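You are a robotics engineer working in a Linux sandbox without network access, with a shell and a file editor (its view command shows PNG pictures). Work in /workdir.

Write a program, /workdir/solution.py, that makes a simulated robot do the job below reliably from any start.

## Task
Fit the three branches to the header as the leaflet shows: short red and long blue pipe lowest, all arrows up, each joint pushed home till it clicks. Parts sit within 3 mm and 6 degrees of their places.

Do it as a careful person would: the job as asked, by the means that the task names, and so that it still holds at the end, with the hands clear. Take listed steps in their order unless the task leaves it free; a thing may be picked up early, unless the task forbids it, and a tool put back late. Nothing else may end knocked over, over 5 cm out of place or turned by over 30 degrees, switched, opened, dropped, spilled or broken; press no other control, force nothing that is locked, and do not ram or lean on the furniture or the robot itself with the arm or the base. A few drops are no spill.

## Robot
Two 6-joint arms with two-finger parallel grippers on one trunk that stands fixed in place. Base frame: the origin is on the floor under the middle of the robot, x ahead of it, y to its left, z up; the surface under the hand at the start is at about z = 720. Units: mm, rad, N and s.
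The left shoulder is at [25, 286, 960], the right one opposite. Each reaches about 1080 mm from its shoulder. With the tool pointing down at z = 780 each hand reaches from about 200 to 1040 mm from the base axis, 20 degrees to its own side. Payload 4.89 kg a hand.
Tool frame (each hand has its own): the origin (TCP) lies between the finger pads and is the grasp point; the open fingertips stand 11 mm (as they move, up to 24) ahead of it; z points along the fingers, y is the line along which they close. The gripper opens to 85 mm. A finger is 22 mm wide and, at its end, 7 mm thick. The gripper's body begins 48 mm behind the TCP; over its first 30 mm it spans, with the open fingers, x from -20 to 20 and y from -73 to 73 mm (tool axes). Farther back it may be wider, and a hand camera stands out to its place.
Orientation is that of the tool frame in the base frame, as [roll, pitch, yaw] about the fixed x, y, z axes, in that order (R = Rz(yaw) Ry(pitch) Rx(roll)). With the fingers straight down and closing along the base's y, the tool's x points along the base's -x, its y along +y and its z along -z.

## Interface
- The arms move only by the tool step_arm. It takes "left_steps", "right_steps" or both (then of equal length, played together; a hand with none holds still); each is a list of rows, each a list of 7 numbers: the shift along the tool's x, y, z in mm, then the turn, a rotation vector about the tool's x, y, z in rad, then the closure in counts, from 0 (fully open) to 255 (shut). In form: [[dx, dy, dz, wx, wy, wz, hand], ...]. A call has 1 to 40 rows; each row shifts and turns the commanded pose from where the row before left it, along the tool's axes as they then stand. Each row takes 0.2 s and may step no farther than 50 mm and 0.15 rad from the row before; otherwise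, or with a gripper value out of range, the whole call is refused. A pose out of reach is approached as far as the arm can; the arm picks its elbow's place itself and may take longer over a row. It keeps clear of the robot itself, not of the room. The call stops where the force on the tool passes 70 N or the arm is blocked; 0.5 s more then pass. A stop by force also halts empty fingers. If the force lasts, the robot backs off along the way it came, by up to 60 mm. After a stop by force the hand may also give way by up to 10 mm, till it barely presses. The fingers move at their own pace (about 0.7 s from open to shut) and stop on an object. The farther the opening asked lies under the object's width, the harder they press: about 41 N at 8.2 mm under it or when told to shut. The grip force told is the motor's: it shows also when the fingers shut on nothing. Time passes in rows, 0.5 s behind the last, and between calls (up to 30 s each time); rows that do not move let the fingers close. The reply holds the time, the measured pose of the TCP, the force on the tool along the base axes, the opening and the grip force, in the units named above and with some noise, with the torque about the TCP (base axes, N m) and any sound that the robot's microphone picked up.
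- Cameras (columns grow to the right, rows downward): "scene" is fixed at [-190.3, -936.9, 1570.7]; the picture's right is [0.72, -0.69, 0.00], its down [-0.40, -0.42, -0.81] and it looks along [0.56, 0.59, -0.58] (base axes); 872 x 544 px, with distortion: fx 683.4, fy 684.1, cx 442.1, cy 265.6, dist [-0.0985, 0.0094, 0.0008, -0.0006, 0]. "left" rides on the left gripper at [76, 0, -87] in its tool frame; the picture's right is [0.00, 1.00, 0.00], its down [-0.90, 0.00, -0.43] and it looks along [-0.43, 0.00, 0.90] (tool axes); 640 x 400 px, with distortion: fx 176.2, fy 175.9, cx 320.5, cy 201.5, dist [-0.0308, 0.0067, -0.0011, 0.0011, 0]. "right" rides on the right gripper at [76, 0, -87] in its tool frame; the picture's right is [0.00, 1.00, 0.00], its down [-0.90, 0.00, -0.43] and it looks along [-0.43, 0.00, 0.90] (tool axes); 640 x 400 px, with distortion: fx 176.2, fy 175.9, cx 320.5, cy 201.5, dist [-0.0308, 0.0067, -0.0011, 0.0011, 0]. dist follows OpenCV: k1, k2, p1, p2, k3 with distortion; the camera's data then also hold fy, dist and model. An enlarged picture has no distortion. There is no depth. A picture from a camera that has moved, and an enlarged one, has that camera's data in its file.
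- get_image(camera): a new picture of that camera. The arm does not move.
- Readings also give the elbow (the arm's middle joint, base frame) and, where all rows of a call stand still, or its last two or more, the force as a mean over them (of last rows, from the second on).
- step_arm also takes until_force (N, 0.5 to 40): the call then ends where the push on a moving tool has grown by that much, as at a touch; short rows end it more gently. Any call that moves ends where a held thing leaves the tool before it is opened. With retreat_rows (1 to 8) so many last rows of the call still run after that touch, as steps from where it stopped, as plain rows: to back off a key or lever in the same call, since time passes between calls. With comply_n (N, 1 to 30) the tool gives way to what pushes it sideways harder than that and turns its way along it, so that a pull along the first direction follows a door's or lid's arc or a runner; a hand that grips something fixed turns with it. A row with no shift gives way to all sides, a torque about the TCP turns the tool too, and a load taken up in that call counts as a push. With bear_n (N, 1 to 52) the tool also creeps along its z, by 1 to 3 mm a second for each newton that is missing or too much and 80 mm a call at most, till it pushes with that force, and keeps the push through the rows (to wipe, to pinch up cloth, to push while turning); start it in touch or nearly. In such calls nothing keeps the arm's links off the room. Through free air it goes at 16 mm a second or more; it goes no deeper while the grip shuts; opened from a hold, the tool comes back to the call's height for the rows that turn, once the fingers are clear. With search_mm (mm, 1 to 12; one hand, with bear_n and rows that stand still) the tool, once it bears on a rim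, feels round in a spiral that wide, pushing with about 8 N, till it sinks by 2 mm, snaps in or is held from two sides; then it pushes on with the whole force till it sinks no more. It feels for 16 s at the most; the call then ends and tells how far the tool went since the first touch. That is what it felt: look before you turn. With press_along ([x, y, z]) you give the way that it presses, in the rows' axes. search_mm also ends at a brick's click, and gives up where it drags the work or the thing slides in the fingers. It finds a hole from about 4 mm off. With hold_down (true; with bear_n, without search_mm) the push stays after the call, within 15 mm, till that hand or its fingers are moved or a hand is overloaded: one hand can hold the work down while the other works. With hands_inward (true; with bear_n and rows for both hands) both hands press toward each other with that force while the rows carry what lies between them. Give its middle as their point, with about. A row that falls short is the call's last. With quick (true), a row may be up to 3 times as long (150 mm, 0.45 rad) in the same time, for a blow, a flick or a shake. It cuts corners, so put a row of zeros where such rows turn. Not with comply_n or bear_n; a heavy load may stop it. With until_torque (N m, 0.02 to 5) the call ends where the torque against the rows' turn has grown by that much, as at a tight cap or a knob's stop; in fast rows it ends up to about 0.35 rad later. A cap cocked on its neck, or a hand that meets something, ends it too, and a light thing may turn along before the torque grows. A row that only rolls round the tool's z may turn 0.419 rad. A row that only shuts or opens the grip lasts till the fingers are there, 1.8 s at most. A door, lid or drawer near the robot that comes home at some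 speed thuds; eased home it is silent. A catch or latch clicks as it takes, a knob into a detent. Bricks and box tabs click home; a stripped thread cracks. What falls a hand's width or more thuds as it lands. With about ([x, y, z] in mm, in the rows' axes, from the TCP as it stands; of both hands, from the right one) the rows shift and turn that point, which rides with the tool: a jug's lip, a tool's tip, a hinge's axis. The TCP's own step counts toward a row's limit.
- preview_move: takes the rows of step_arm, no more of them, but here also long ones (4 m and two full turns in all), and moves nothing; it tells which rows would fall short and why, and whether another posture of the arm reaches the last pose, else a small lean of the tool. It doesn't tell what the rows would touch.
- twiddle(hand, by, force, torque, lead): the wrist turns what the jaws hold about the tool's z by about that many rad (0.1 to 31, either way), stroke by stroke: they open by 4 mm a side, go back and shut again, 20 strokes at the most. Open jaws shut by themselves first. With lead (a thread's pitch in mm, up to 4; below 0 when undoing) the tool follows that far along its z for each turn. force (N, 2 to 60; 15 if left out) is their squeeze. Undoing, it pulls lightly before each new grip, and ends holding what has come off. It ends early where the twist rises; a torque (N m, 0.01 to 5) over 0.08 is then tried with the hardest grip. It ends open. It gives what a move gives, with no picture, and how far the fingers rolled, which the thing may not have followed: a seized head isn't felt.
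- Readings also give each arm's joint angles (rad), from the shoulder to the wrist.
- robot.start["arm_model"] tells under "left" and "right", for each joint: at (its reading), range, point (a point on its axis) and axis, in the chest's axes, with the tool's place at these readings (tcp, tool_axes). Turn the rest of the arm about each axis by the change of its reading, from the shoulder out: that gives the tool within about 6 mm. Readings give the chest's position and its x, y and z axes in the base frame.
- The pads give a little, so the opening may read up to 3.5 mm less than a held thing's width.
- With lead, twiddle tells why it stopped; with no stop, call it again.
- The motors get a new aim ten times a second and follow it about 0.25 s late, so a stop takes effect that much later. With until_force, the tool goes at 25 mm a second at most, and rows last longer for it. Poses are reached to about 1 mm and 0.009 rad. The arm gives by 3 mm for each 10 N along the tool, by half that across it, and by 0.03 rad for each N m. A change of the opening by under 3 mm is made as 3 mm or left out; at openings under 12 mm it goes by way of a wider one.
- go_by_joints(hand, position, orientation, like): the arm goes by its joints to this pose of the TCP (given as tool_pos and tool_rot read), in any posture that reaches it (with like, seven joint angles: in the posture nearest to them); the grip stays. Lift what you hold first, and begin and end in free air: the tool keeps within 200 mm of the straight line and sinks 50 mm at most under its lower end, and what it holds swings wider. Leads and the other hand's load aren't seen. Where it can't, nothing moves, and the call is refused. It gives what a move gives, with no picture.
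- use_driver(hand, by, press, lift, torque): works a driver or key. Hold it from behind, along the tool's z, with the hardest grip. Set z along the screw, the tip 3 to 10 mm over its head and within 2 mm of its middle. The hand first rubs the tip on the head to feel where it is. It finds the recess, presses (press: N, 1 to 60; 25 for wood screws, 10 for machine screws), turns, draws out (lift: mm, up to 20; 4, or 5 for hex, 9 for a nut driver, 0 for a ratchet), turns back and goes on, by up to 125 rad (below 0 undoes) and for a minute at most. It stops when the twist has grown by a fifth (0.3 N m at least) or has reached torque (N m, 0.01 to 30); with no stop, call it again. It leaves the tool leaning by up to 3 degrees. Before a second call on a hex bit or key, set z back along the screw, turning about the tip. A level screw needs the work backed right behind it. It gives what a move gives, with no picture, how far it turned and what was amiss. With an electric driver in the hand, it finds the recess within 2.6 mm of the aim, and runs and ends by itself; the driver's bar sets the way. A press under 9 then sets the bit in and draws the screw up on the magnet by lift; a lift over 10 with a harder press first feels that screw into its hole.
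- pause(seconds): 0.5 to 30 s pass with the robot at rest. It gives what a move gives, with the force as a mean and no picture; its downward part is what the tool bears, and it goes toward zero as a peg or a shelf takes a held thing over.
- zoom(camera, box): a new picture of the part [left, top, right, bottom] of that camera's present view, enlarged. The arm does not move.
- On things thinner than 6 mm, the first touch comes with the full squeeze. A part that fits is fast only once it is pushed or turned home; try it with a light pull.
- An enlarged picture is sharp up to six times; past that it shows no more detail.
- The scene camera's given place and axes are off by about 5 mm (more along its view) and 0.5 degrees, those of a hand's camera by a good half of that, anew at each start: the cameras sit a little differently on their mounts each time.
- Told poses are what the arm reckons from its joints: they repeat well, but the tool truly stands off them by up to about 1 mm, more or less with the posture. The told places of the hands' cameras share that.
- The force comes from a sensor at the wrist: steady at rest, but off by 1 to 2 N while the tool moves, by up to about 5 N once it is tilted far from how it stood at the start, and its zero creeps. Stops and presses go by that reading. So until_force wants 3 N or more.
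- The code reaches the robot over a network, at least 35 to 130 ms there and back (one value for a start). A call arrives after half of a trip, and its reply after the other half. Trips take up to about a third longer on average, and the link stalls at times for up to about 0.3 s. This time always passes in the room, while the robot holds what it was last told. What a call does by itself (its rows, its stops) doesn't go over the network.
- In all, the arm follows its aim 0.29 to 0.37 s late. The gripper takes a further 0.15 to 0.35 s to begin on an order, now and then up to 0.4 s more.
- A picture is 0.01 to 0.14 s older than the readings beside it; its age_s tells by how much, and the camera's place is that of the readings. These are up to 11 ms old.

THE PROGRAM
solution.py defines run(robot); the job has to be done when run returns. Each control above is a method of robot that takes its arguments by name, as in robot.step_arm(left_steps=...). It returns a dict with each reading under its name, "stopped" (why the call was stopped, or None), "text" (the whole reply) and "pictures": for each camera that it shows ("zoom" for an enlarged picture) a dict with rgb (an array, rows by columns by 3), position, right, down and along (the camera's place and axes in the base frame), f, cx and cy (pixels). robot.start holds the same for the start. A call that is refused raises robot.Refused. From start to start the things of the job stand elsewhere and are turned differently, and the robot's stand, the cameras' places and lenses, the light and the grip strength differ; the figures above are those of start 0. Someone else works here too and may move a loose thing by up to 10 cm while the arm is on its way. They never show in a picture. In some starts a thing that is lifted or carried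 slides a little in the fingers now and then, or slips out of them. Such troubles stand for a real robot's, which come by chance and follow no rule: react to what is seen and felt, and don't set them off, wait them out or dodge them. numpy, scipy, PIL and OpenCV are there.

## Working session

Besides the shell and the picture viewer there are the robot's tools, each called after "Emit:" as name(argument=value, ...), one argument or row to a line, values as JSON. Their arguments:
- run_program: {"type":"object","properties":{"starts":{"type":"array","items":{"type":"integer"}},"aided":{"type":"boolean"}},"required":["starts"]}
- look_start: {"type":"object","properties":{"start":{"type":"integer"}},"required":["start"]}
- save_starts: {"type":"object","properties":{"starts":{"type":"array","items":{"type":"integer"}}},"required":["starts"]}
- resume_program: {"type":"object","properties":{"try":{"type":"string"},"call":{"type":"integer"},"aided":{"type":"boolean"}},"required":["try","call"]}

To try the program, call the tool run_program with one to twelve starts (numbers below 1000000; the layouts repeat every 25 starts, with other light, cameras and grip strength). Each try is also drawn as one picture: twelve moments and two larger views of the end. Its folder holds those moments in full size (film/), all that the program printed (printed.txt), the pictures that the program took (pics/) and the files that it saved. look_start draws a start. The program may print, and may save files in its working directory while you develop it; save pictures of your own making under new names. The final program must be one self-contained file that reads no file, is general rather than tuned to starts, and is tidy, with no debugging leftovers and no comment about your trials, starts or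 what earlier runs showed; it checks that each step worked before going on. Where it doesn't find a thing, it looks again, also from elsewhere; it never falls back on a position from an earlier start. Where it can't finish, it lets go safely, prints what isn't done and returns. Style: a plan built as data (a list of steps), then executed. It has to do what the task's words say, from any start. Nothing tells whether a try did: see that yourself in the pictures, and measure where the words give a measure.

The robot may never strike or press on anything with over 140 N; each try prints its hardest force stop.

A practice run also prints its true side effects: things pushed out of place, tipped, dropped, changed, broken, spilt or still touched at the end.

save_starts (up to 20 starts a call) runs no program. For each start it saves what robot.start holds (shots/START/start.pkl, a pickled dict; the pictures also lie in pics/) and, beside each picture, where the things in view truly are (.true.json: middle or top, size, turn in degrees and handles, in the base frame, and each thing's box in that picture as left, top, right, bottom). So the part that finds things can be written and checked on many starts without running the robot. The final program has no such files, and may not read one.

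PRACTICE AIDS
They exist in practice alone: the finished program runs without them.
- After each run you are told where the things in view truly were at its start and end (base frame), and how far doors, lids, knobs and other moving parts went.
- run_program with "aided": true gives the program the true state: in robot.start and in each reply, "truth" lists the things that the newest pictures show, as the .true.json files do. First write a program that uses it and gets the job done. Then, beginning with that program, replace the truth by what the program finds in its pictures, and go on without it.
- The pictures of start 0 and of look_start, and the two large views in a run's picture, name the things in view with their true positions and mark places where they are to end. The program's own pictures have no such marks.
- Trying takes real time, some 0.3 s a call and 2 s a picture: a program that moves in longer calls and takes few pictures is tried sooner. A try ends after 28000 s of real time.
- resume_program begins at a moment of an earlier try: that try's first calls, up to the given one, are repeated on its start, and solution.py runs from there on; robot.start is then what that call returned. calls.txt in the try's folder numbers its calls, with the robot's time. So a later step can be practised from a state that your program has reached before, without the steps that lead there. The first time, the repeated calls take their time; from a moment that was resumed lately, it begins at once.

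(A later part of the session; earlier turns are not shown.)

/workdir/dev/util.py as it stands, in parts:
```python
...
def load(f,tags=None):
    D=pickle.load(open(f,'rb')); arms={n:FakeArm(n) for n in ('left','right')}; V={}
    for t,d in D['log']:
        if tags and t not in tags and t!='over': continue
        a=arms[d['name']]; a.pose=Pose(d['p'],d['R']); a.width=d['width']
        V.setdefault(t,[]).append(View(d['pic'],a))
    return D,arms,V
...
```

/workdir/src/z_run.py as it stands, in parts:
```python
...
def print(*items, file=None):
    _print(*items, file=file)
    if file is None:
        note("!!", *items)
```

```bash
cd /workdir && cat src/h_work.py src/i_plan.py src/z_run.py
```

```text
# ---------------------------------------------------------------- handling the parts

HOVER = 6.5
REGRIP_COST = 2.2


@dataclass
class Hold:
    """A part in a hand; like a grip, it knows the tool's pose in the part's frame."""
    arm: Arm
    part: Part
    tool: Pose

    @property
    def pose(self):
        return self.arm.pose @ self.tool.inv()

    @pose.setter
    def pose(self, pose):
        self.tool = pose.inv() @ self.arm.pose

    @property
    def width(self):
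        return self.arm.width

    @property
    def around(self):
        return float(np.arctan2(-self.tool.z[1], -self.tool.z[0]))


def spread_of(part, shift, tilt):
    """How far a guess at a part's pose may be off, for fit_pose."""
    return np.array([shift, shift, 1.4 * shift, tilt, tilt, 1.5 * tilt if part.hexagon else 1e-4])


class Fitter(Bench):
    """Takes the parts and fits them."""

    def __init__(self, robot):
        super().__init__(robot)
        self.held = None
        self.tried = []
        self.near_joint = False

    def seat(self, part):
        return self.kit @ seat_of(*place_of(part))

    def base_of(self, part):
        """The shape that the part is pushed onto, and its pose."""
        branch, layer = place_of(part)
        if layer == 0:
            return SOCKET, self.kit @ Pose((0, BRANCH_Y[branch], RIM))
        below = self.fitted[BRANCHES[branch][layer - 1]]
        return below.part, below.pose

    def to_seat(self, part):
        return seating(part, self.seat(part), self.room(part))

    def to_free_spot(self, part):
        room, spots = self.room(part), self.clutter[0].spots
        return laying(part, list(spots[distances(room.things, spots + 12 * UP, 100.0) > 72]), room)

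    def plan_pick(self, part, fitting, limit, ignoring=None):
        destination = self.to_seat(part) if fitting else self.to_free_spot(part)
        tried = [pick for pick in self.tried if pick.grip.part is part]
        return best_pick(self.loose[part.name], fitting, self.arms, self.room(part, ignoring), destination, limit, tried)

    # ---- taking and laying down

    def last_look(self, arm, sighting):
        """The loose part's pose as this hand sees it just before it reaches for it."""
        def place(_, change):
            return Pose(sighting.pose.p + (*change[:2], 0), turn(change[2] * UP) @ sighting.pose.R)

        part = sighting.part
        view = arm.look(sighting.pose(1.2 * part.points))
        change, scores = align(part, [view], place, (1.5, 1.5, 0.02), self.blockers(part))
        note("  last look", change, scores)
        if scores[0] < 0.33 or np.linalg.norm(change[:2]) > 4:
            raise Trouble(f"the {part.name} has moved")
        return place(view, change)

    def take(self, pick):
        """Reaches for a loose part, grips it and lifts it."""
        arm, grip, part = pick.arm, pick.grip, pick.grip.part
        note("  pick", part.name, arm.name, type(grip).__name__, pick.cost, "s", grip.along, "th", np.degrees(grip.slant), "reach", grip.reach, grip.mirrored, "open", pick.opening)
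        sighting = self.loose[part.name]
        self.tried.append(pick)
        self.park(arm.other)
        arm.open_to(max(pick.opening, 60))
        tool = sighting.pose @ grip.tool
        self.travel(arm, tool.shifted(-STAND_OFF * tool.z))
        pose = self.last_look(arm, sighting)
        tool = pose @ grip.tool
        arm.open_to(pick.opening)
        near = tool.shifted(-26 * tool.z)
        if arm.move(near, 12.0, until_force=12):
            arm.settle(near, 0.4)
            arm.move(tool, 4.0, until_force=6)
        note("  down", tool.local(arm.pose.p), bool(arm.reading["stopped"]), arm.force)
        if tool.local(arm.pose.p)[2] < -1.5 - grip.reach / 2:
            raise Trouble(f"the fingers met something next to the {part.name}")
        arm.open_to(0)
        note("  shut", arm.width, grip.width, arm.force, arm.reading[arm.name + "_grasp_force"])
        if not -3.5 < arm.width - grip.width < 2.5:
            raise Trouble(f"the grip on the {part.name} is not sound")
        del self.loose[part.name]
        self.held = Hold(arm, part, pose.inv() @ arm.pose)
        if not arm.move(arm.pose.shifted(STAND_OFF * UP), 10.0):
            raise Trouble(f"the {part.name} did not come up")
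        self.check_hold()

    def check_hold(self):
        """Measures how the part sits in the fingers."""
        hold, part = self.held, self.held.part
        if hold.arm.empty:
            raise Trouble(f"the {part.name} slipped out")
        views = [hold.arm.look(hold.pose(part.points * (1.5, 1.5, 1.4)))]
        pose, scores = fit_pose(part, hold.pose, views, spread_of(part, 1.2, 0.03))
        if scores[0] < 0.62:
            slides = product((0, 8, -8, 16, -16), (0, 0.25, -0.25))
            starts = [hold.arm.pose.nudged([0, 0, 0, 0, swing, 0]) @ hold.tool.inv() @ Pose(slide * UP) for slide, swing in slides]
            fits = [fit_pose(part, start, views, spread_of(part, 3, 0.1), guesses=80) for start in starts]
            pose, scores = max([(pose, scores + 0.03)] + fits, key=lambda fit: fit[1][0])
        note("  in hand", hold.arm.pose.R.T @ (pose.p - hold.pose.p), np.degrees(angle_between(pose.z, hold.pose.z)), scores)
        if scores[0] < 0.35:
            raise Trouble(f"the {part.name} does not show in the fingers")
        hold.pose = pose

    def carry(self, destination, height):
        """Brings the held part to this height over its destination; gives the pose that it is to have there."""
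        hold = self.held
        for _ in range(3):
            choice = destination(hold.arm, hold)
            if choice is None:
                break
            above = choice[1].shifted(height * UP)
            self.travel(hold.arm, above @ hold.tool, hold.tool.local(hold.part.points))
            self.check_hold()
            if np.linalg.norm(hold.pose.p - above.p) < 5 and angle_between(hold.pose.z, above.z) < 0.07:
                return choice[1]
        raise Trouble(f"the {hold.part.name} does not sit well in the fingers")

    def let_go(self, arm):
        """Opens the fingers and draws the hand back."""
        self.held = None
        arm.open_to(min(85, max(arm.width, 20) + 9))
        arm.move(arm.pose.shifted(-STAND_OFF * arm.pose.z), 15.0, until_force=15)

    def lay_down(self):
        hold = self.held
        goal = self.carry(self.to_free_spot(hold.part), 35)
        hold.arm.move(goal.shifted(-1.0 * UP) @ hold.tool, 4.0, until_force=4)
        note("  laid", hold.pose.p - goal.p, bool(hold.arm.reading["stopped"]), self.kit.local(goal.p))
        self.loose[hold.part.name] = Sighting(hold.part, goal, 1.0, 1.0)
        self.let_go(hold.arm)

    def drag(self, part):
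        """Pulls a part that the fingers cannot get round to where they can."""
        plan = drag_for(self.loose[part.name], self.arms, self.room(part))
        if plan is None:
            raise Trouble(f"there is no way to get at the {part.name}")
        arm, tool, opening, shift = plan
        note("  drag", part.name, arm.name, shift)
        self.park(arm.other)
        self.travel(arm, tool.shifted(-STAND_OFF * tool.z))
        tool = tool.shifted(self.last_look(arm, self.loose[part.name]).p - self.loose[part.name].pose.p)
        arm.open_to(opening)
        arm.move(tool.shifted(3 * tool.z), 4.0, until_force=4)
        arm.move(arm.pose.shifted(shift), 4.0, bear_n=5)
        note("  dragged", arm.pose.p - tool.p, arm.force, arm.reading["stopped"])
        arm.move(arm.pose.shifted(-STAND_OFF * tool.z), 10.0)
        self.loose[part.name].pose = self.loose[part.name].pose.shifted(shift)

    def make_room(self, part):
        """Moves a neighbour that is in the way of the fingers, or else the part itself."""
        points = self.loose[part.name].pose(part.points)
        for other in list(self.loose.values()):
            if other.part is not part and distances(other.solids(), points).min() < 25:
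                if self.plan_pick(part, False, 3.0, ignoring=other.part):
                    self.locate(other.part)
                    pick = self.plan_pick(other.part, False, 5.0)
                    if pick:
                        self.take(pick)
                        return self.lay_down()
        return self.drag(part)

    # ---- fitting

    def watch(self, points):
        """Brings the free arm to where it sees the points from another side than the holding one; a list of it."""
        holder = self.held.arm
        arm, taken = holder.other, np.arctan2(-holder.pose.z[1], -holder.pose.z[0])
        sides = sorted((1, -1), key=lambda side: -level(taken + side * 1.4) @ (-1, 0.8 * arm.side, 0))
        blockers = self.blockers(None) + [solid.placed(holder.pose) for solid in palm_solids(22)]
        for distance, side in product((250, 320, 400), sides):
            bearings = [bearing(taken + side * apart, height)
                        for height in (0.45, 0.7) for apart in (1.3, 1.0, 1.7, 0.8, 2.1)]
            pose = self.viewpoint(arm, points, bearings, distance, blockers)
            if pose is not None and self.route(arm, pose, None) is not None:
                self.travel(arm, pose)
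                return [arm]
        return []

    def line_up(self, goal, watchers):
        """Brings the held part upright and right over its joint, by pictures of both; gives the seat as seen."""
        hold, part = self.held, self.held.part
        base, base_pose = self.base_of(part)
        lift, foot = (JOINT_DEPTH + HOVER) * UP, -part.length / 2 * UP
        for _ in range(5):
            points = np.vstack([hold.pose(part.points), corners(goal(foot), (15, 15, 8))])
            views = [arm.look(points) for arm in [hold.arm] + watchers]
            others = self.blockers(base) + [s.placed(hold.arm.pose) for s in hand_solids(hold.width)[:10]]
            pose, scores = fit_pose(part, hold.pose, views, spread_of(part, 1.5, 0.02), others)
            if scores.mean() < 0.42:
                note("  line up weak", scores)
                hold.arm.move(hold.arm.pose.shifted(20 * UP), 10.0)
                self.check_hold()
                hold.arm.move(goal.shifted(lift) @ hold.tool, 5.0, until_force=8)
                continue
            hold.pose = pose
            if part.arrow and np.subtract(*arrow_match(part, pose, views)) < -0.15:
                raise Trouble(f"the arrows on the {part.name} point down")
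            others = [s for s in others if s.distance(base_pose.p - 5 * UP) > 0] + part.placed(pose)
            seen, found = fit_pose(base, base_pose, views, (1.5, 1.5, 1, 0.002, 0.002, 1e-4), others)
            seat = Pose(goal.p + (seen.p - base_pose.p) * (found.mean() > 0.35), goal.R if part.hexagon else axes(UP, pose.x))
            off = pose(foot) - seat(foot) - lift
            skew = Rotation.from_matrix(seat.R.T @ pose.R).magnitude()
            note("  line up", off, np.degrees(skew), scores, "base", seen.p - base_pose.p, found)
            hold.arm.settle(seat.shifted(lift) @ hold.tool, 0.25)
            if np.linalg.norm(off[:2]) < 1.0 and skew < 0.025:
                return seat
        raise Trouble(f"the {part.name} does not come into line")

    def push_in(self, seat, feel):
        """Lowers the held part into its joint and pushes till it clicks; tells whether it has entered."""
        hold, arm = self.held, self.held.arm

        def proud():
            return hold.pose.p[2] - seat.p[2]

        def lower(depth, force):
            arm.move(arm.pose.shifted(-depth * UP), 3.0, until_force=force)
            note("  lower", depth, force, hold.pose.p - seat.p, arm.force, bool(arm.reading["stopped"]), arm.clicked)
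            if arm.empty and not arm.clicked:
                raise Trouble(f"the {hold.part.name} slipped out")

        arm.clicked = False
        lower(proud() - 8, 8)
        if proud() > JOINT_DEPTH - 4 and feel:
            arm.play([np.zeros(6)] * 3, bear_n=10, search_mm=4, press_along=(-UP @ arm.pose.R).tolist())
            note("  search", hold.pose.p - seat.p, arm.reading["stopped"], arm.clicked)
        if proud() > JOINT_DEPTH - 4:
            return False
        for force in (26, 34):
            if not arm.clicked:
                lower(max(proud(), 0) + 5.5, force)
        return arm.clicked or proud() < JOINT_DEPTH - 8

    def insert(self):
        """Carries the held part to its joint, pushes it in and lets go; tells whether it clicked."""
        hold, part, arm = self.held, self.held.part, self.held.arm
        goal = self.carry(self.to_seat(part), JOINT_DEPTH + 35)
        self.near_joint = True
        hover = goal.shifted((JOINT_DEPTH + HOVER) * UP)
        watchers = self.watch(corners(hover.p - 12 * UP, (14, 14, part.length / 2 + 12)))
        for feel in (False, True, True):
            arm.move(hover @ hold.tool, 6.0, until_force=15)
            if self.push_in(self.line_up(goal, watchers), feel):
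                self.let_go(arm)
                return goal, arm.clicked, [a.look(goal(1.3 * part.points)) for a in [arm] + watchers]
        raise Trouble(f"the {part.name} does not go into its joint")

    def press_home(self, part, pose):
        """Presses from above on a part that stands in its joint; tells whether it clicked."""
        room, opening = self.room(part), max(0, round(2 * part.radius_at(part.length) - 13))
        top = pose.p + UP * (part.length / 2 + fingertip(opening))
        options = [(arm_cost(arm, tool, opening, room), arm, tool) for arm in self.arms
                   for tool in (Pose(top, axes(-UP, level(k * np.pi / 4))) for k in range(8))]
        options = [option for option in options if option[0]]
        if not options:
            raise Trouble(f"no hand gets over the {part.name}")
        _, arm, tool = min(options, key=lambda option: option[0])
        self.loose[part.name] = Sighting(part, pose, 1.0, 1.0)
        self.park(arm.other)
        arm.open_to(opening)
        self.travel(arm, tool.shifted(30 * UP))
        arm.clicked = False
        arm.move(tool.shifted(-35 * UP), 4.0, until_force=36)
        note("  pressed", arm.pose.p - tool.p, arm.force, bool(arm.reading["stopped"]), arm.clicked)
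        arm.move(tool.shifted(STAND_OFF * UP), 15.0)
        arm.open_to(60)
        return arm.clicked

    def in_joint(self, part, views, guess):
        """The part's pose, if the pictures show it standing in its joint the right way round; else None."""
        fits = [fit_pose(part, guess.shifted(rise * UP), views, spread_of(part, 1.5, 0.02), self.blockers(part))
                for rise in (0, 5, 10, 15)]
        pose, scores = max(fits, key=lambda fit: fit[1].mean())
        skew = Rotation.from_matrix(pose.R @ guess.R.T).magnitude()
        note("  in joint", pose.p - guess.p, np.degrees(skew), scores)
        return pose if scores.mean() > 0.42 and skew < 0.09 and np.linalg.norm((pose.p - guess.p)[:2]) < 3 else None

    def views_of_joint(self, part):
        seat = self.seat(part)
        arm = max(self.arms, key=lambda a: a.side * self.kit.local(seat.p)[1])
        self.park(arm.other)
        arm.open_to(60)
        points = corners(seat.p + 8 * UP, (20, 20, part.length / 2 + 12))
        return [view for side in (0.7, -0.7) for view in self.view(
            arm, points, [bearing(np.pi + k * side, height) for k in (1, 0.6) for height in (0.5, 0.8)], 230)]

    def finish(self, part, goal, clicked, views):
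        """Makes sure that the part which stands in its joint is home."""
        _, base_pose = self.base_of(part)
        for pressed in (False, True, True):
            pose = self.in_joint(part, views, goal)
            if pose is None:
                views = self.views_of_joint(part)
                pose = self.in_joint(part, views, goal) if views else None
            if pose is None and not clicked:
                break
            if pose is None or pose.p[2] - goal.p[2] < (3.0 if clicked else 2.0) and (clicked or pressed):
                self.loose.pop(part.name, None)
                self.fitted[part.name] = Sighting(part, goal, 1.0, 1.0)
                self.near_joint = False
                return
            clicked = self.press_home(part, pose)
            views = self.views_of_joint(part)
        raise Trouble(f"the {part.name} is not home")

    def left_in_joint(self, part):
        """Sees whether the part has dropped into its joint, and finishes it if it stands there as it should."""
        self.near_joint = False
        views, seat = self.views_of_joint(part), self.seat(part)
        if not views:
            return
        found = max((examine(part, seat.shifted(rise * UP), views, self.blockers(part)) for rise in (2, 10, 18)),
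                    key=lambda sighting: sighting.score)
        note("  left in joint?", found.score, found.sureness, found.pose.p - seat.p, found.pose.z)
        if found.score > 0.45:
            self.loose[part.name] = found
            facing = -found.pose.x @ seat.x
            turned = facing < 0.997 if part.handle else part.hexagon and abs(facing) < 0.997
            if found.pose.z[2] > 0.99 and not turned:
                self.finish(part, Pose(seat.p, axes(UP, found.pose.x)), False, views)

    def fit(self, part):
        """Gets the part into its place, by way of a free spot where it cannot be taken well as it lies."""
        if self.near_joint:
            self.left_in_joint(part)
        for _ in range(4):
            if part.name in self.fitted:
                return
            self.locate(part)
            direct = self.plan_pick(part, True, 6.0)
            moving = None
            if direct is None or direct.cost > REGRIP_COST + 0.8:
                moving = self.plan_pick(part, False, direct.cost - REGRIP_COST if direct else 5.5)
            if moving:
                self.take(moving)
                self.lay_down()
            elif direct:
                self.take(direct)
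                self.finish(part, *self.insert())
            else:
                self.make_room(part)
        if part.name not in self.fitted:
            raise Trouble(f"the {part.name} cannot be taken")

    def recover(self):
        """Gets the hands free after a trouble; a part that is still held is laid down."""
        self.stale = True
        hold = self.held
        if hold and not hold.arm.empty:
            if hold.arm.move(hold.arm.pose.shifted(40 * UP), 8.0, until_force=12):
                self.near_joint = False
                try:
                    return self.lay_down()
                except Trouble:
                    hold.arm.move(hold.arm.pose.shifted(-300 * UP), 5.0, until_force=4)
        for arm in self.arms:
            if arm.clearance(arm.pose, arm.width, self.room().solids) < 20 or hold and arm is hold.arm:
                self.let_go(arm)
            arm.open_to(60)
        return None

    def clear_hands(self):
        for arm in sorted(self.arms, key=lambda a: -a.side * a.pose.p[1]):
            self.park(arm)

# ---------------------------------------------------------------- the plan

@dataclass
class Step:
    title: str
    action: object
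    arguments: tuple = ()
    tries: int = 3


def build_plan(fitter):
    """The leaflet's layers from the bottom up; the middle branch goes first, while there is room beside it."""
    steps = [Step("find the header", fitter.find_header), Step("find the parts", fitter.survey, (SURVEYS[0],))]
    for layer, branch in product(range(4), ("blue", "red", "white")):
        part = PARTS[BRANCHES[branch][layer]]
        steps.append(Step(f"fit the {part.name} to the {branch} branch", fitter.fit, (part,), tries=8))
    return steps + [Step("clear the hands", fitter.clear_hands)]


def carry_out(step, fitter):
    """Tries the step until it has worked; tells whether it did."""
    for _ in range(step.tries):
        note("==", step.title, max(a.reading["time_s"] for a in fitter.arms))
        try:
            step.action(*step.arguments)
            return True
        except Trouble as trouble:
            print(f"{step.title}: {trouble}")
            fitter.recover()
    return False


def run(robot):
    fitter = Fitter(robot)
    plan = build_plan(fitter)
    for index, step in enumerate(plan):
        if not carry_out(step, fitter):
            carry_out(plan[-1], fitter)
            print("Not done:", "; ".join(left.title for left in plan[index:-1] or plan[-1:]))
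            return
    print("All three branches are fitted.")


def note(*items):
    np.set_printoptions(suppress=True, linewidth=200)
    with open("notes.txt", "a") as f:
        print(*[np.round(v, 2) if isinstance(v, (float, np.ndarray, np.floating)) else v for v in items], file=f)


_print = print


def print(*items, file=None):
    _print(*items, file=file)
    if file is None:
        note("!!", *items)
```

```bash
cd /workdir && ls runs/015_start26 && cat runs/015_start26/printed.txt | cut -c1-400 | head -50; cut -c1-260 runs/015_start26/notes.txt | head -150
```

```text
calls.txt
film
film.png
notes.txt
pics
printed.txt
solution.py
fit the long blue pipe to the blue branch: the long blue pipe has moved
fit the short red pipe to the red branch: the left hand stopped on its way: stopped in row 22 (left hand): the arm was blocked (hand on something outside); the commanded pose is now the measured one
fit the short red pipe to the red branch: the short red pipe is not in sight
fit the short red pipe to the red branch: the left hand stopped on its way: stopped in row 18 (left hand): the arm was blocked (hand on something outside); the commanded pose is now the measured one
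fit the short red pipe to the red branch: the left hand stopped on its way: stopped in row 18 (left hand): the arm was blocked (hand on something outside); the commanded pose is now the measured one
fit the short red pipe to the red branch: the left hand stopped on its way: stopped in row 18 (left hand): the arm was blocked (hand on something outside); the commanded pose is now the measured one
fit the short red pipe to the red branch: the left hand stopped on its way: stopped in row 18 (left hand): the arm was blocked (hand on something outside); the commanded pose is now the measured one
fit the short red pipe to the red branch: the left hand stopped on its way: stopped in row 18 (left hand): the arm was blocked (hand on something outside); the commanded pose is now the measured one
fit the short red pipe to the red branch: the short red pipe is not in sight
Not done: fit the short red pipe to the red branch; fit the thick grey pipe to the white branch; fit the ball valve to the blue branch; fit the check valve to the red branch; fit the reducer to the white branch; fit the short blue pipe to the blue branch; fit the long red pipe to the red branch; fit the thin grey pipe to the white branch; fit the blue stop end to the blue branch; fit the red stop 
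== find the header 0.0
calibration [537.99  19.98 720.06] [0.75 0.85 0.86 0.81 0.8  0.76 0.74 0.83 0.84 0.76 0.7  0.72] [-0.3  -1.43 -1.01 -0.   -0.    0.  ] [ 1.04 -4.8  -5.69 -0.   -0.    0.  ]
== find the parts 77.3
  found short red pipe [174.36 303.73  10.21] [-0.39  0.92  0.01] 0.87 0.28
  found long red pipe [-89.51  33.01  21.34] [ 0.32  0.95 -0.02] 0.9 0.25
  found short blue pipe [138.42 255.79  22.11] [ 0.27 -0.96 -0.01] 0.89 0.4
  found long blue pipe [ 78.5  454.16   9.12] [ 0.98 -0.2   0.02] 1.0 0.31
  found thick grey pipe [ -8.52 360.35  23.  ] [ 0.99 -0.16 -0.  ] 0.76 0.38
  found thin grey pipe [  9.46 320.    60.08] [-0.  0.  1.] 0.71 0.21
  found check valve [  48.88 -343.86   25.73] [0.04 1.   0.01] 0.72 0.5
  found ball valve [ -15.18 -383.52   16.47] [-1.   -0.02 -0.03] 0.58 0.55
  found reducer [ -4.92 359.13  22.8 ] [ 1.   -0.08 -0.03] 0.5 0.03
  found red stop end [166.37 317.92   8.56] [-0.37  0.92 -0.1 ] 0.35 0.12
  found blue stop end [-92.84 -83.92  25.21] [ 0.72 -0.69  0.06] 0.82 0.71
  found white stop end [ -74.58 -301.75   23.16] [0.8  0.6  0.04] 0.74 0.17
== fit the long blue pipe to the blue branch 109.2
  inspect long blue pipe [ 78.23 453.42  11.47] [ 0.98 -0.2   0.  ] 1.06 0.48
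  pick long blue pipe left Grip 0.31 s 0.0 th 62.0 reach 6 False open 38
  last look [1.24 1.67 0.02] [0.11]
!! fit the long blue pipe to the blue branch: the long blue pipe has moved
== fit the long blue pipe to the blue branch 133.0
  found short red pipe [174.38 303.48  10.56] [-0.39  0.92  0.  ] 0.88 0.25
  found long red pipe [-89.57  32.85  21.53] [ 0.32  0.95 -0.02] 0.91 0.22
  found short blue pipe [138.4  255.6   22.45] [ 0.27 -0.96 -0.01] 0.87 0.39
  found long blue pipe [155.64 441.61   8.28] [ 0.98 -0.19  0.03] 0.94 0.36
  found thick grey pipe [ -8.48 360.22  22.81] [ 0.99 -0.16 -0.  ] 0.78 0.39
  found thin grey pipe [  9.53 319.67  60.27] [-0.    0.01  1.  ] 0.68 0.18
  found check valve [  48.78 -344.05   25.17] [0.04 1.   0.01] 0.74 0.52
  found ball valve [ -15.48 -383.56   16.46] [-1.   -0.01 -0.02] 0.59 0.54
  found reducer [  77.64 -451.     10.68] [ 0.99 -0.14 -0.07] 0.56 0.06
  found red stop end [166.36 317.8    8.64] [-0.36  0.93 -0.09] 0.35 0.11
  found blue stop end [-92.92 -83.93  25.64] [ 0.72 -0.69  0.05] 0.83 0.71
  found white stop end [ -74.54 -301.75   23.35] [0.79 0.61 0.04] 0.74 0.16
  inspect long blue pipe [155.07 441.3   11.62] [ 0.98 -0.19 -0.  ] 1.05 0.43
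  pick long blue pipe left Grip 0.83 s 4.56 th 62.0 reach 6 False open 38
  last look [-0.17 -0.01  0.  ] [1.01]
  down [ 0.04 -0.71 -0.28] False [ 1.9  1.3 -0.3]
  shut 22.1 22.0 [ 2.1  1.1 -0.2] 39.1
  in hand [-0.57 -0.95  0.85] 0.26 [1.01]
  in hand [-1.17  0.07  0.67] 0.09 [0.91]
  line up [-0.82  1.06  0.23] 0.17 [0.88 0.77] base [ 0.13 -0.14  0.38] [0.77 0.74]
  line up [0.05 0.74 0.33] 0.19 [0.87 0.77] base [ 0.22 -0.12  0.25] [0.79 0.77]
  lower 20.73 8 [-0.39  0.1   8.13] [-2.  -2.   1.3] False False
  lower 13.63 26 [-0.15  0.1   0.38] [-1.1 -1.  15.5] False True
  in joint [ 0.21 -0.21  0.67] 0.12 [1.01 0.85]
== fit the short red pipe to the red branch 225.7
!! fit the short red pipe to the red branch: the left hand stopped on its way: stopped in row 22 (left hand): the arm was blocked (hand on something outside); the commanded pose is now the measured one
== fit the short red pipe to the red branch 239.5
  found short red pipe [174.33 303.63  10.2 ] [-0.39  0.92  0.  ] 0.88 0.32
  found long red pipe [-89.68  32.93  22.57] [ 0.32  0.95 -0.02] 0.91 0.24
  found short blue pipe [138.34 255.78  22.23] [ 0.27 -0.96 -0.01] 0.84 0.4
  found thick grey pipe [ -8.52 360.41  22.85] [ 0.99 -0.16 -0.  ] 0.77 0.34
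  found thin grey pipe [  9.62 320.47  59.96] [-0.01 -0.01  1.  ] 0.71 0.22
  found check valve [  48.84 -344.06   25.59] [0.04 1.   0.01] 0.73 0.49
  found ball valve [ -15.33 -383.56   16.2 ] [-1.   -0.01 -0.02] 0.58 0.54
  found reducer [  77.49 -452.71   11.74] [ 0.98 -0.18 -0.07] 0.54 0.02
  found red stop end [166.6  317.87   8.42] [-0.36  0.93 -0.12] 0.33 0.11
  found blue stop end [-92.91 -83.71  26.39] [ 0.72 -0.69  0.06] 0.82 0.66
  found white stop end [ -74.5  -301.55   23.07] [0.8  0.6  0.04] 0.73 0.17
  found short red pipe [-86.86  42.77  22.64] [ 0.32  0.95 -0.01] 0.48 0.01
  found long red pipe [-90.23  32.93  21.65] [0.32 0.95 0.04] 0.9 0.27
  found short blue pipe [138.48 255.5   23.3 ] [ 0.26 -0.96  0.01] 0.96 0.36
  found thick grey pipe [ -8.45 359.37  22.88] [ 0.99 -0.15  0.01] 0.69 0.35
  found thin grey pipe [  9.66 319.58  60.54] [-0.    0.01  1.  ] 0.75 0.24
  found check valve [  48.83 -344.36   25.66] [ 0.04  1.   -0.01] 0.71 0.51
  found ball valve [ -15.52 -383.96   16.21] [-1.   -0.02 -0.  ] 0.73 0.56
  found reducer [  77.31 -451.97   12.77] [ 0.97 -0.21 -0.1 ] 0.63 0.16
  found red stop end [ 254.92 -259.51   14.31] [-0.36  0.93  0.11] 0.6 0.53
  found blue stop end [-93.   -83.25  25.96] [ 0.71 -0.7   0.02] 0.81 0.63
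  found white stop end [ -74.74 -301.31   22.5 ] [0.8  0.6  0.02] 0.73 0.2
  inspect short red pipe [-86.96  43.11  22.41] [ 0.32  0.95 -0.  ] 0.18 0.05
  found short red pipe [-93.58  22.89  22.36] [-0.32 -0.95 -0.02] 0.43 0.02
  found long red pipe [-90.2   33.05  21.91] [ 0.32  0.95 -0.  ] 0.91 0.24
  found short blue pipe [138.4  255.63  22.82] [ 0.27 -0.96 -0.  ] 0.99 0.37
  found thick grey pipe [ -8.6 360.   22.3] [ 0.99 -0.15 -0.  ] 0.7 0.34
  found thin grey pipe [  9.63 320.13  60.43] [-0. -0.  1.] 0.67 0.23
  found check valve [  48.91 -344.03   25.95] [0.03 1.   0.  ] 0.77 0.51
  found ball valve [ -15.43 -383.35   16.68] [-1.   -0.01 -0.  ] 0.65 0.56
  found reducer [  77.45 -451.99   13.32] [ 0.98 -0.2  -0.09] 0.62 0.12
  found red stop end [ 254.79 -259.84   15.17] [-0.36  0.93  0.11] 0.6 0.51
  found blue stop end [-93.3  -83.15  25.98] [ 0.71 -0.7   0.01] 0.86 0.68
  found white stop end [ -74.61 -301.46   23.35] [0.79 0.61 0.02] 0.72 0.21
  inspect short red pipe [-92.45  25.72  23.33] [-0.32 -0.95 -0.01] 0.38 0.0
  inspect short red pipe [-92.45  25.72  23.33] [-0.32 -0.95 -0.01] 0.38 0.0
  inspect short red pipe [-93.57  22.63  23.74] [-0.32 -0.95 -0.  ] 0.56 0.07
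!! fit the short red pipe to the red branch: the short red pipe is not in sight
== fit the short red pipe to the red branch 464.9
  found short red pipe [174.15 303.54  10.55] [-0.39  0.92  0.01] 0.87 0.31
  found long red pipe [-89.73  32.91  22.1 ] [ 0.32  0.95 -0.02] 0.89 0.22
  found short blue pipe [138.24 255.65  22.49] [ 0.27 -0.96 -0.01] 0.87 0.39
  found thick grey pipe [ -8.64 360.27  22.99] [ 0.99 -0.16 -0.01] 0.79 0.37
  found thin grey pipe [  9.46 320.    60.19] [-0.01 -0.    1.  ] 0.71 0.2
  found check valve [  48.85 -343.89   25.94] [0.04 1.   0.01] 0.73 0.53
  found ball valve [ -15.78 -383.45   16.28] [-1.   -0.01 -0.  ] 0.58 0.56
  found reducer [  77.64 -450.88   10.28] [ 0.99 -0.14 -0.07] 0.55 0.02
  found red stop end [166.35 317.89   8.34] [-0.37  0.93 -0.1 ] 0.35 0.11
  found blue stop end [-92.94 -83.81  25.96] [ 0.72 -0.69  0.06] 0.83 0.67
  found white stop end [ -74.75 -301.6    22.97] [0.8  0.6  0.04] 0.74 0.15
!! fit the short red pipe to the red branch: the left hand stopped on its way: stopped in row 18 (left hand): the arm was blocked (hand on something outside); the commanded pose is now the measured one
== fit the short red pipe to the red branch 515.7
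  found short red pipe [174.37 303.46  10.92] [-0.39  0.92  0.  ] 0.88 0.31
  found long red pipe [-89.74  33.13  21.9 ] [ 0.32  0.95 -0.02] 0.89 0.24
  found short blue pipe [138.38 255.64  22.91] [ 0.27 -0.96 -0.01] 0.83 0.4
  found thick grey pipe [ -8.43 360.14  23.11] [ 0.99 -0.16 -0.  ] 0.78 0.35
  found thin grey pipe [  9.73 320.22  60.46] [-0.01 -0.01  1.  ] 0.71 0.24
  found check valve [  48.94 -343.88   25.68] [0.04 1.   0.01] 0.71 0.53
  found ball valve [ -15.53 -383.52   16.18] [-1.   -0.01 -0.02] 0.59 0.56
  found reducer [  77.46 -452.55   12.04] [ 0.98 -0.18 -0.07] 0.53 0.0
  found red stop end [166.55 317.84   8.73] [-0.36  0.93 -0.11] 0.34 0.12
  found blue stop end [-93.08 -83.66  25.47] [ 0.72 -0.69  0.05] 0.81 0.66
  found white stop end [ -74.71 -301.64   23.04] [0.8  0.6  0.03] 0.74 0.16
!! fit the short red pipe to the red branch: the left hand stopped on its way: stopped in row 18 (left hand): the arm was blocked (hand on something outside); the commanded pose is now the measured one
== fit the short red pipe to the red branch 565.5
  found short red pipe [174.29 303.43  10.68] [-0.39  0.92  0.  ] 0.89 0.3
  found long red pipe [-89.68  32.92  22.07] [ 0.32  0.95 -0.02] 0.91 0.23
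  found short blue pipe [138.34 255.64  22.62] [ 0.27 -0.96 -0.01] 0.84 0.4
  found thick grey pipe [ -8.45 360.19  22.9 ] [ 0.99 -0.16 -0.  ] 0.78 0.36
  found thin grey pipe [  9.77 320.15  60.25] [-0.01 -0.    1.  ] 0.71 0.24
  found check valve [  48.97 -343.94   25.59] [0.04 1.   0.01] 0.72 0.51
  found ball valve [ -15.36 -383.52   16.32] [-1.   -0.01 -0.02] 0.58 0.57
  found reducer [  77.54 -452.33   11.01] [ 0.98 -0.18 -0.06] 0.55 0.0
  found red stop end [166.71 317.92   8.38] [-0.36  0.93 -0.1 ] 0.36 0.13
  found blue stop end [-92.9  -83.83  25.71] [ 0.72 -0.69  0.06] 0.83 0.72
  found white stop end [ -74.6  -301.76   23.13] [0.8  0.6  0.03] 0.73 0.16
!! fit the short red pipe to the red branch: the left hand stopped on its way: stopped in row 18 (left hand): the arm was blocked (hand on something outside); the commanded pose is now the measured one
== fit the short red pipe to the red branch 615.8
  found short red pipe [174.24 303.37  10.9 ] [-0.39  0.92  0.  ] 0.88 0.32
  found long red pipe [-89.77  32.75  22.28] [ 0.32  0.95 -0.02] 0.91 0.21
  found short blue pipe [138.28 255.54  22.91] [ 0.27 -0.96 -0.01] 0.84 0.39
  found thick grey pipe [ -8.49 359.98  23.08] [ 0.99 -0.16 -0.  ] 0.77 0.37
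  found thin grey pipe [  9.72 320.11  60.33] [-0.01 -0.01  1.  ] 0.71 0.23
  found check valve [  48.84 -343.85   26.02] [0.04 1.   0.01] 0.72 0.52
  found ball valve [ -15.51 -383.4    16.27] [-1.   -0.01 -0.02] 0.58 0.55
  found reducer [  77.4  -452.59   12.14] [ 0.98 -0.19 -0.06] 0.55 0.02
  found red stop end [166.55 317.95   8.23] [-0.36  0.93 -0.1 ] 0.34 0.12
  found blue stop end [-93.   -83.79  26.23] [ 0.72 -0.69  0.05] 0.83 0.67
  found white stop end [ -74.85 -301.7    22.98] [0.8  0.6  0.03] 0.73 0.15
!! fit the short red pipe to the red branch: the left hand stopped on its way: stopped in row 18 (left hand): the arm was blocked (hand on something outside); the commanded pose is now the measured one
== fit the short red pipe to the red branch 666.0
  found short red pipe [174.49 303.61  10.33] [-0.39  0.92  0.  ] 0.88 0.31
  found long red pipe [-89.58  32.83  21.83] [ 0.32  0.95 -0.02] 0.89 0.24
  found short blue pipe [138.48 255.74  22.33] [ 0.27 -0.96 -0.01] 0.86 0.39
  found thick grey pipe [ -8.32 360.3   22.94] [ 0.99 -0.16 -0.  ] 0.79 0.36
  found thin grey pipe [  9.7  320.26  60.05] [-0. -0.  1.] 0.71 0.23
  found check valve [  48.96 -343.99   25.52] [0.04 1.   0.01] 0.72 0.51
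  found ball valve [ -15.38 -383.58   16.2 ] [-1.   -0.01 -0.02] 0.56 0.57
  found reducer [  77.8  -451.02   10.42] [ 0.99 -0.14 -0.07] 0.57 0.05
  found red stop end [166.72 318.06   8.11] [-0.34  0.93 -0.12] 0.34 0.11
  found blue stop end [-92.9  -84.07  25.54] [ 0.72 -0.69  0.06] 0.82 0.71
  found white stop end [ -74.62 -301.81   22.98] [0.8  0.6  0.04] 0.75 0.15
```

View /workdir/runs/015_start26/film.png

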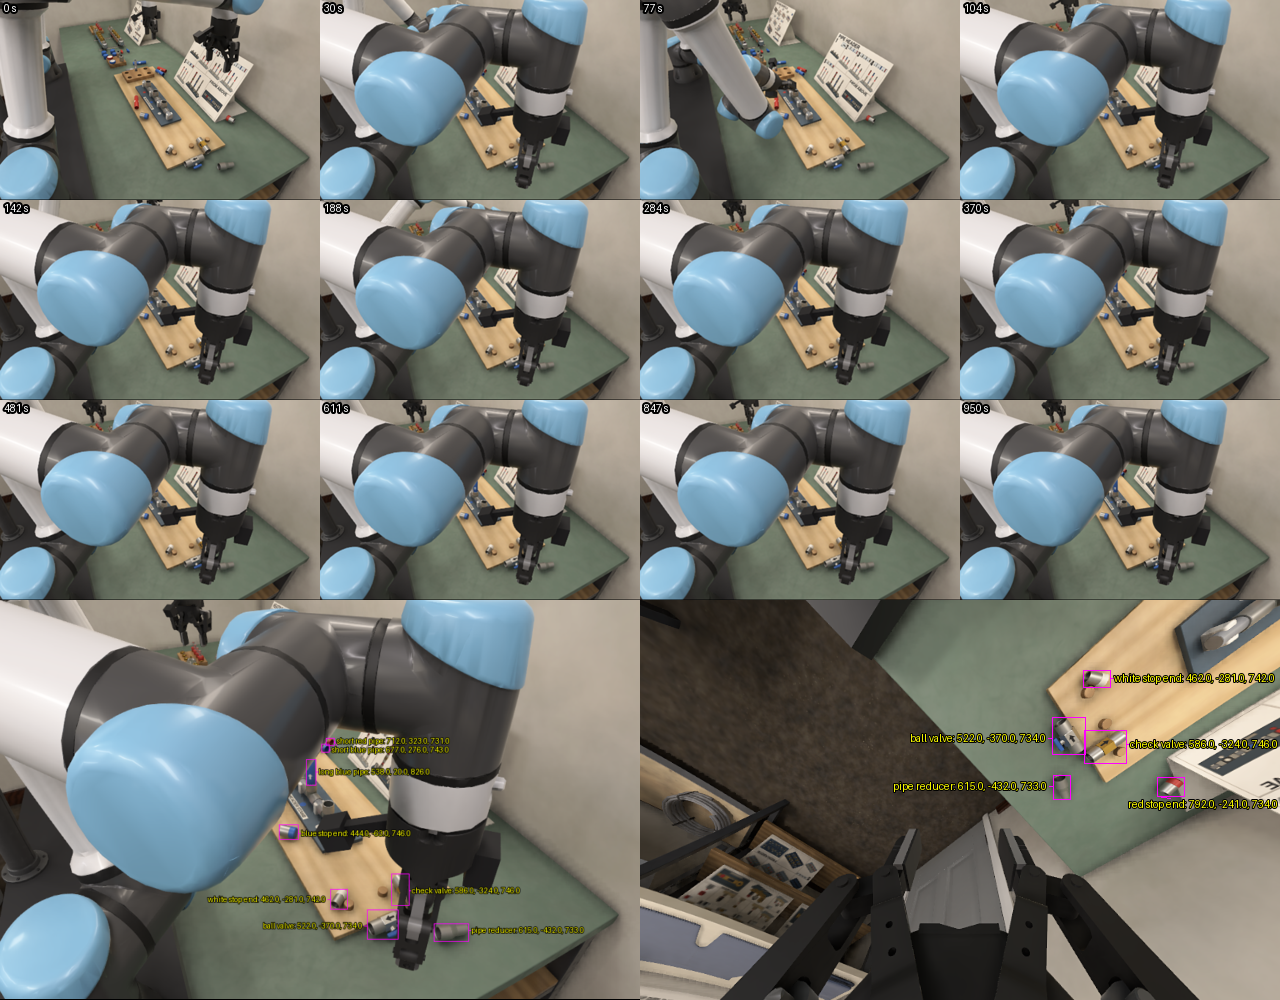

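```bash
cd /workdir && ls runs/015_start26/pics | head -20; ls runs/015_start26/film; head -30 runs/015_start26/calls.txt | cut -c1-200; ls shots; cat shots/0/*scene*.true.json 2>/dev/null | head -60 || ls shots/*
```

```text
000_left.json
000_left.png
000_right.json
000_right.png
000_scene.json
000_scene.png
002_zoom.json
002_zoom.png
004_zoom.json
004_zoom.png
008_zoom.json
008_zoom.png
011_zoom.json
011_zoom.png
014_zoom.json
014_zoom.png
016_zoom.json
016_zoom.png
019_zoom.json
019_zoom.png
00_0s.png
01_30s.png
02_77s.png
03_104s.png
04_142s.png
05_188s.png
06_284s.png
07_370s.png
08_481s.png
09_611s.png
10_847s.png
11_950s.png
1 1.6 s step_arm
2 1.7 s zoom
3 3.0 s step_arm
4 3.0 s zoom
5 7.1 s step_arm
6 9.9 s step_arm
7 10.0 s zoom
8 13.8 s step_arm
9 13.8 s zoom
10 20.6 s step_arm
11 20.6 s zoom
12 25.5 s step_arm
13 25.6 s zoom
14 29.9 s step_arm
15 29.9 s zoom
16 37.6 s step_arm
17 37.7 s zoom
18 44.8 s step_arm
19 49.6 s step_arm
20 49.7 s zoom
21 53.4 s step_arm
22 53.5 s zoom
23 60.2 s step_arm
24 60.2 s zoom
25 65.2 s step_arm
26 65.2 s zoom
27 69.5 s step_arm
28 69.6 s zoom
29 77.3 s step_arm
30 77.4 s zoom
0
1
10
11
2
3
4
5
6
7
8
9
```

```bash
cd /workdir && cat dev/util.py; cat dev/t_find.py; python3 - <<'E'
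import json,glob
d=json.load(open(glob.glob('/workdir/shots/0/pics/*scene*.true.json')[0]))
print(json.dumps(d)[:3000])
E
```

```text
import sys; sys.path.insert(0,'/workdir')
import pickle,glob,time,numpy as np,cv2
from core import *
np.set_printoptions(precision=2,suppress=True,linewidth=200)
class FakeArm:
    def __init__(s,name): s.name=name; s.mount=Pose(); s.cast=None
def load(f,tags=None):
    D=pickle.load(open(f,'rb')); arms={n:FakeArm(n) for n in ('left','right')}; V={}
    for t,d in D['log']:
        if tags and t not in tags and t!='over': continue
        a=arms[d['name']]; a.pose=Pose(d['p'],d['R']); a.width=d['width']
        V.setdefault(t,[]).append(View(d['pic'],a))
    return D,arms,V
FILES=sorted(glob.glob('/workdir/runs/01[01]*/data.pkl'))
def overlay(view,items,scale=1,crop=None,text=''):
    im=np.clip(view.rgb,0,255).astype(np.uint8)[...,::-1].copy()
    im=cv2.resize(im,None,fx=scale,fy=scale,interpolation=cv2.INTER_CUBIC)
    alluv=[]
    for shape,pose in items:
        P,T,C=shape.outline(pose.local(view.camera.p)); uv=(view.project(pose(P))+.5)*scale-.5; alluv.append(uv)
        for u,v in uv:
            if abs(u)<1e4 and abs(v)<1e4: cv2.circle(im,(int(u*16),int(v*16)),14,(0,255,255),-1,cv2.LINE_AA,4)
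    if crop:
        c=(alluv[0].min(0)+alluv[0].max(0))/2; im=cv2.getRectSubPix(im,crop,tuple(map(float,np.round(c))))
    cv2.putText(im,text,(2,12),0,.42,(0,255,0),1)
    return im
def sheet(ims,cols,f='/workdir/v/a.png'):
    h=max(i.shape[0] for i in ims); w=max(i.shape[1] for i in ims)
    ims=[np.pad(i,((0,h-i.shape[0]),(0,w-i.shape[1]),(0,0))) for i in ims]
    while len(ims)%cols: ims.append(ims[0]*0)
    cv2.imwrite(f,np.vstack([np.hstack(ims[i:i+cols]) for i in range(0,len(ims),cols)]))
from t_parts import *
PO=pickle.load(open('poses.pkl','rb'))
out={}
for f in FILES:
    D,arms,V=load(f,['cal']); kit,m=CAL[f]
    t=time.time(); k=find_kit(V['over']); t1=time.time()-t
    k2,sc=calibrate(k,V['cal'],list(arms.values()))
    L=find_leaflets(k2,V['over'])
    print(f[-16:-9],k.p-kit.p,k.x,round(t1,1),k2.p-kit.p,sc.min().round(2),[(kit.local(l.pose((-68.5,0,-164))).round(),l.pose.y[0].round(2)) for l in L])
{"time_s": 0.0, "things": [{"name": "short red pipe", "centre": [775.0, 259.0, 743.0], "size": [22.0, 22.0, 66.0], "yaw": 6.0, "tilt": 90, "foot_top_z": [730.0, 756.0], "box": [374, 173, 398, 188]}, {"name": "check valve", "centre": [487.0, -147.0, 734.0], "size": [28.0, 32.0, 68.0], "yaw": 144.0, "tilt": 90, "foot_top_z": [713.0, 755.0], "box": [400, 290, 418, 323]}, {"name": "long red pipe", "centre": [570.0, 134.0, 743.0], "size": [22.0, 22.0, 88.0], "yaw": -113.0, "tilt": 90, "foot_top_z": [730.0, 756.0], "box": [333, 222, 373, 238]}, {"name": "red stop end", "centre": [475.0, -505.0, 733.0], "size": [27.0, 27.0, 36.0], "yaw": -33.0, "tilt": 90, "foot_top_z": [714.0, 752.0], "box": [538, 394, 561, 421]}, {"name": "long blue pipe", "centre": [530.0, 250.0, 743.0], "size": [22.0, 22.0, 88.0], "yaw": -26.0, "tilt": 90, "foot_top_z": [730.0, 756.0], "box": [300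, 204, 316, 232]}, {"name": "ball valve", "centre": [627.0, -379.0, 746.0], "size": [28.0, 45.0, 74.0], "yaw": 130.0, "tilt": 90, "foot_top_z": [730.0, 762.0], "box": [536, 306, 560, 342]}, {"name": "short blue pipe", "centre": [550.0, -66.0, 743.0], "size": [22.0, 22.0, 66.0], "yaw": 36.0, "tilt": 90, "foot_top_z": [729.0, 757.0], "box": [389, 264, 422, 278]}, {"name": "blue stop end", "centre": [428.0, -295.0, 734.0], "size": [27.0, 27.0, 36.0], "yaw": 19.0, "tilt": 90, "foot_top_z": [716.0, 751.0], "box": [428, 348, 452, 368]}, {"name": "thick grey pipe", "centre": [532.0, 118.0, 743.0], "size": [22.0, 22.0, 66.0], "yaw": 81.0, "tilt": 90, "foot_top_z": [730.0, 756.0], "box": [328, 231, 359, 249]}, {"name": "pipe reducer", "centre": [702.0, -380.0, 744.0], "size": [27.0, 27.0, 57.0], "yaw": 23.0, "tilt": 96, "foot_top_z": [726.0, 763.0], "box": [558, 296, 589, 319]}, {"name": "thin grey pipe", "centre": [648.0, 240.0, 780.0], "size": [15.0, 15.0, 88.0], "yaw": -90.0, "tilt": 0, "foot_top_z": [736.0, 824.0], "box": [345, 169, 354, 199]}, {"name": "white stop end", "centre": [468.0, -322.0, 730.0], "size": [20.0, 20.0, 36.0], "yaw": -158.0, "tilt": 90, "foot_top_z": [719.0, 741.0], "box": [455, 348, 477, 364]}, {"name": "header kit board", "centre": [648.0, -80.0, 737.0], "size": [740.0, 260.0, 34.0], "yaw": -90.0, "tilt": 0, "foot_top_z": [720.0, 754.0], "box": [295, 182, 623, 382]}, {"name": "header stand", "centre": [638.0, -80.0, 768.0], "size": [340.0, 100.0, 72.0], "yaw": -90.0, "tilt": 0, "foot_top_z": [732.0, 804.0], "box": [372, 212, 517, 306]}, {"name": "air vent", "centre": [610.0, 424.0, 762.0], "size": [29.0, 29.0, 57.0], "yaw": -90.0, "tilt": 0, "foot_top_z": [734.0, 791.0], "box": [287, 163, 300, 182]}, {"name": "blue thermometer", "centre": [548.0, 424.0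, 743.0], "size": [40.0, 40.0, 34.0], "yaw": -90.0, "tilt": 0, "foot_top_z": [726.0, 760.0], "box": [265, 179, 282, 192]}]}
```

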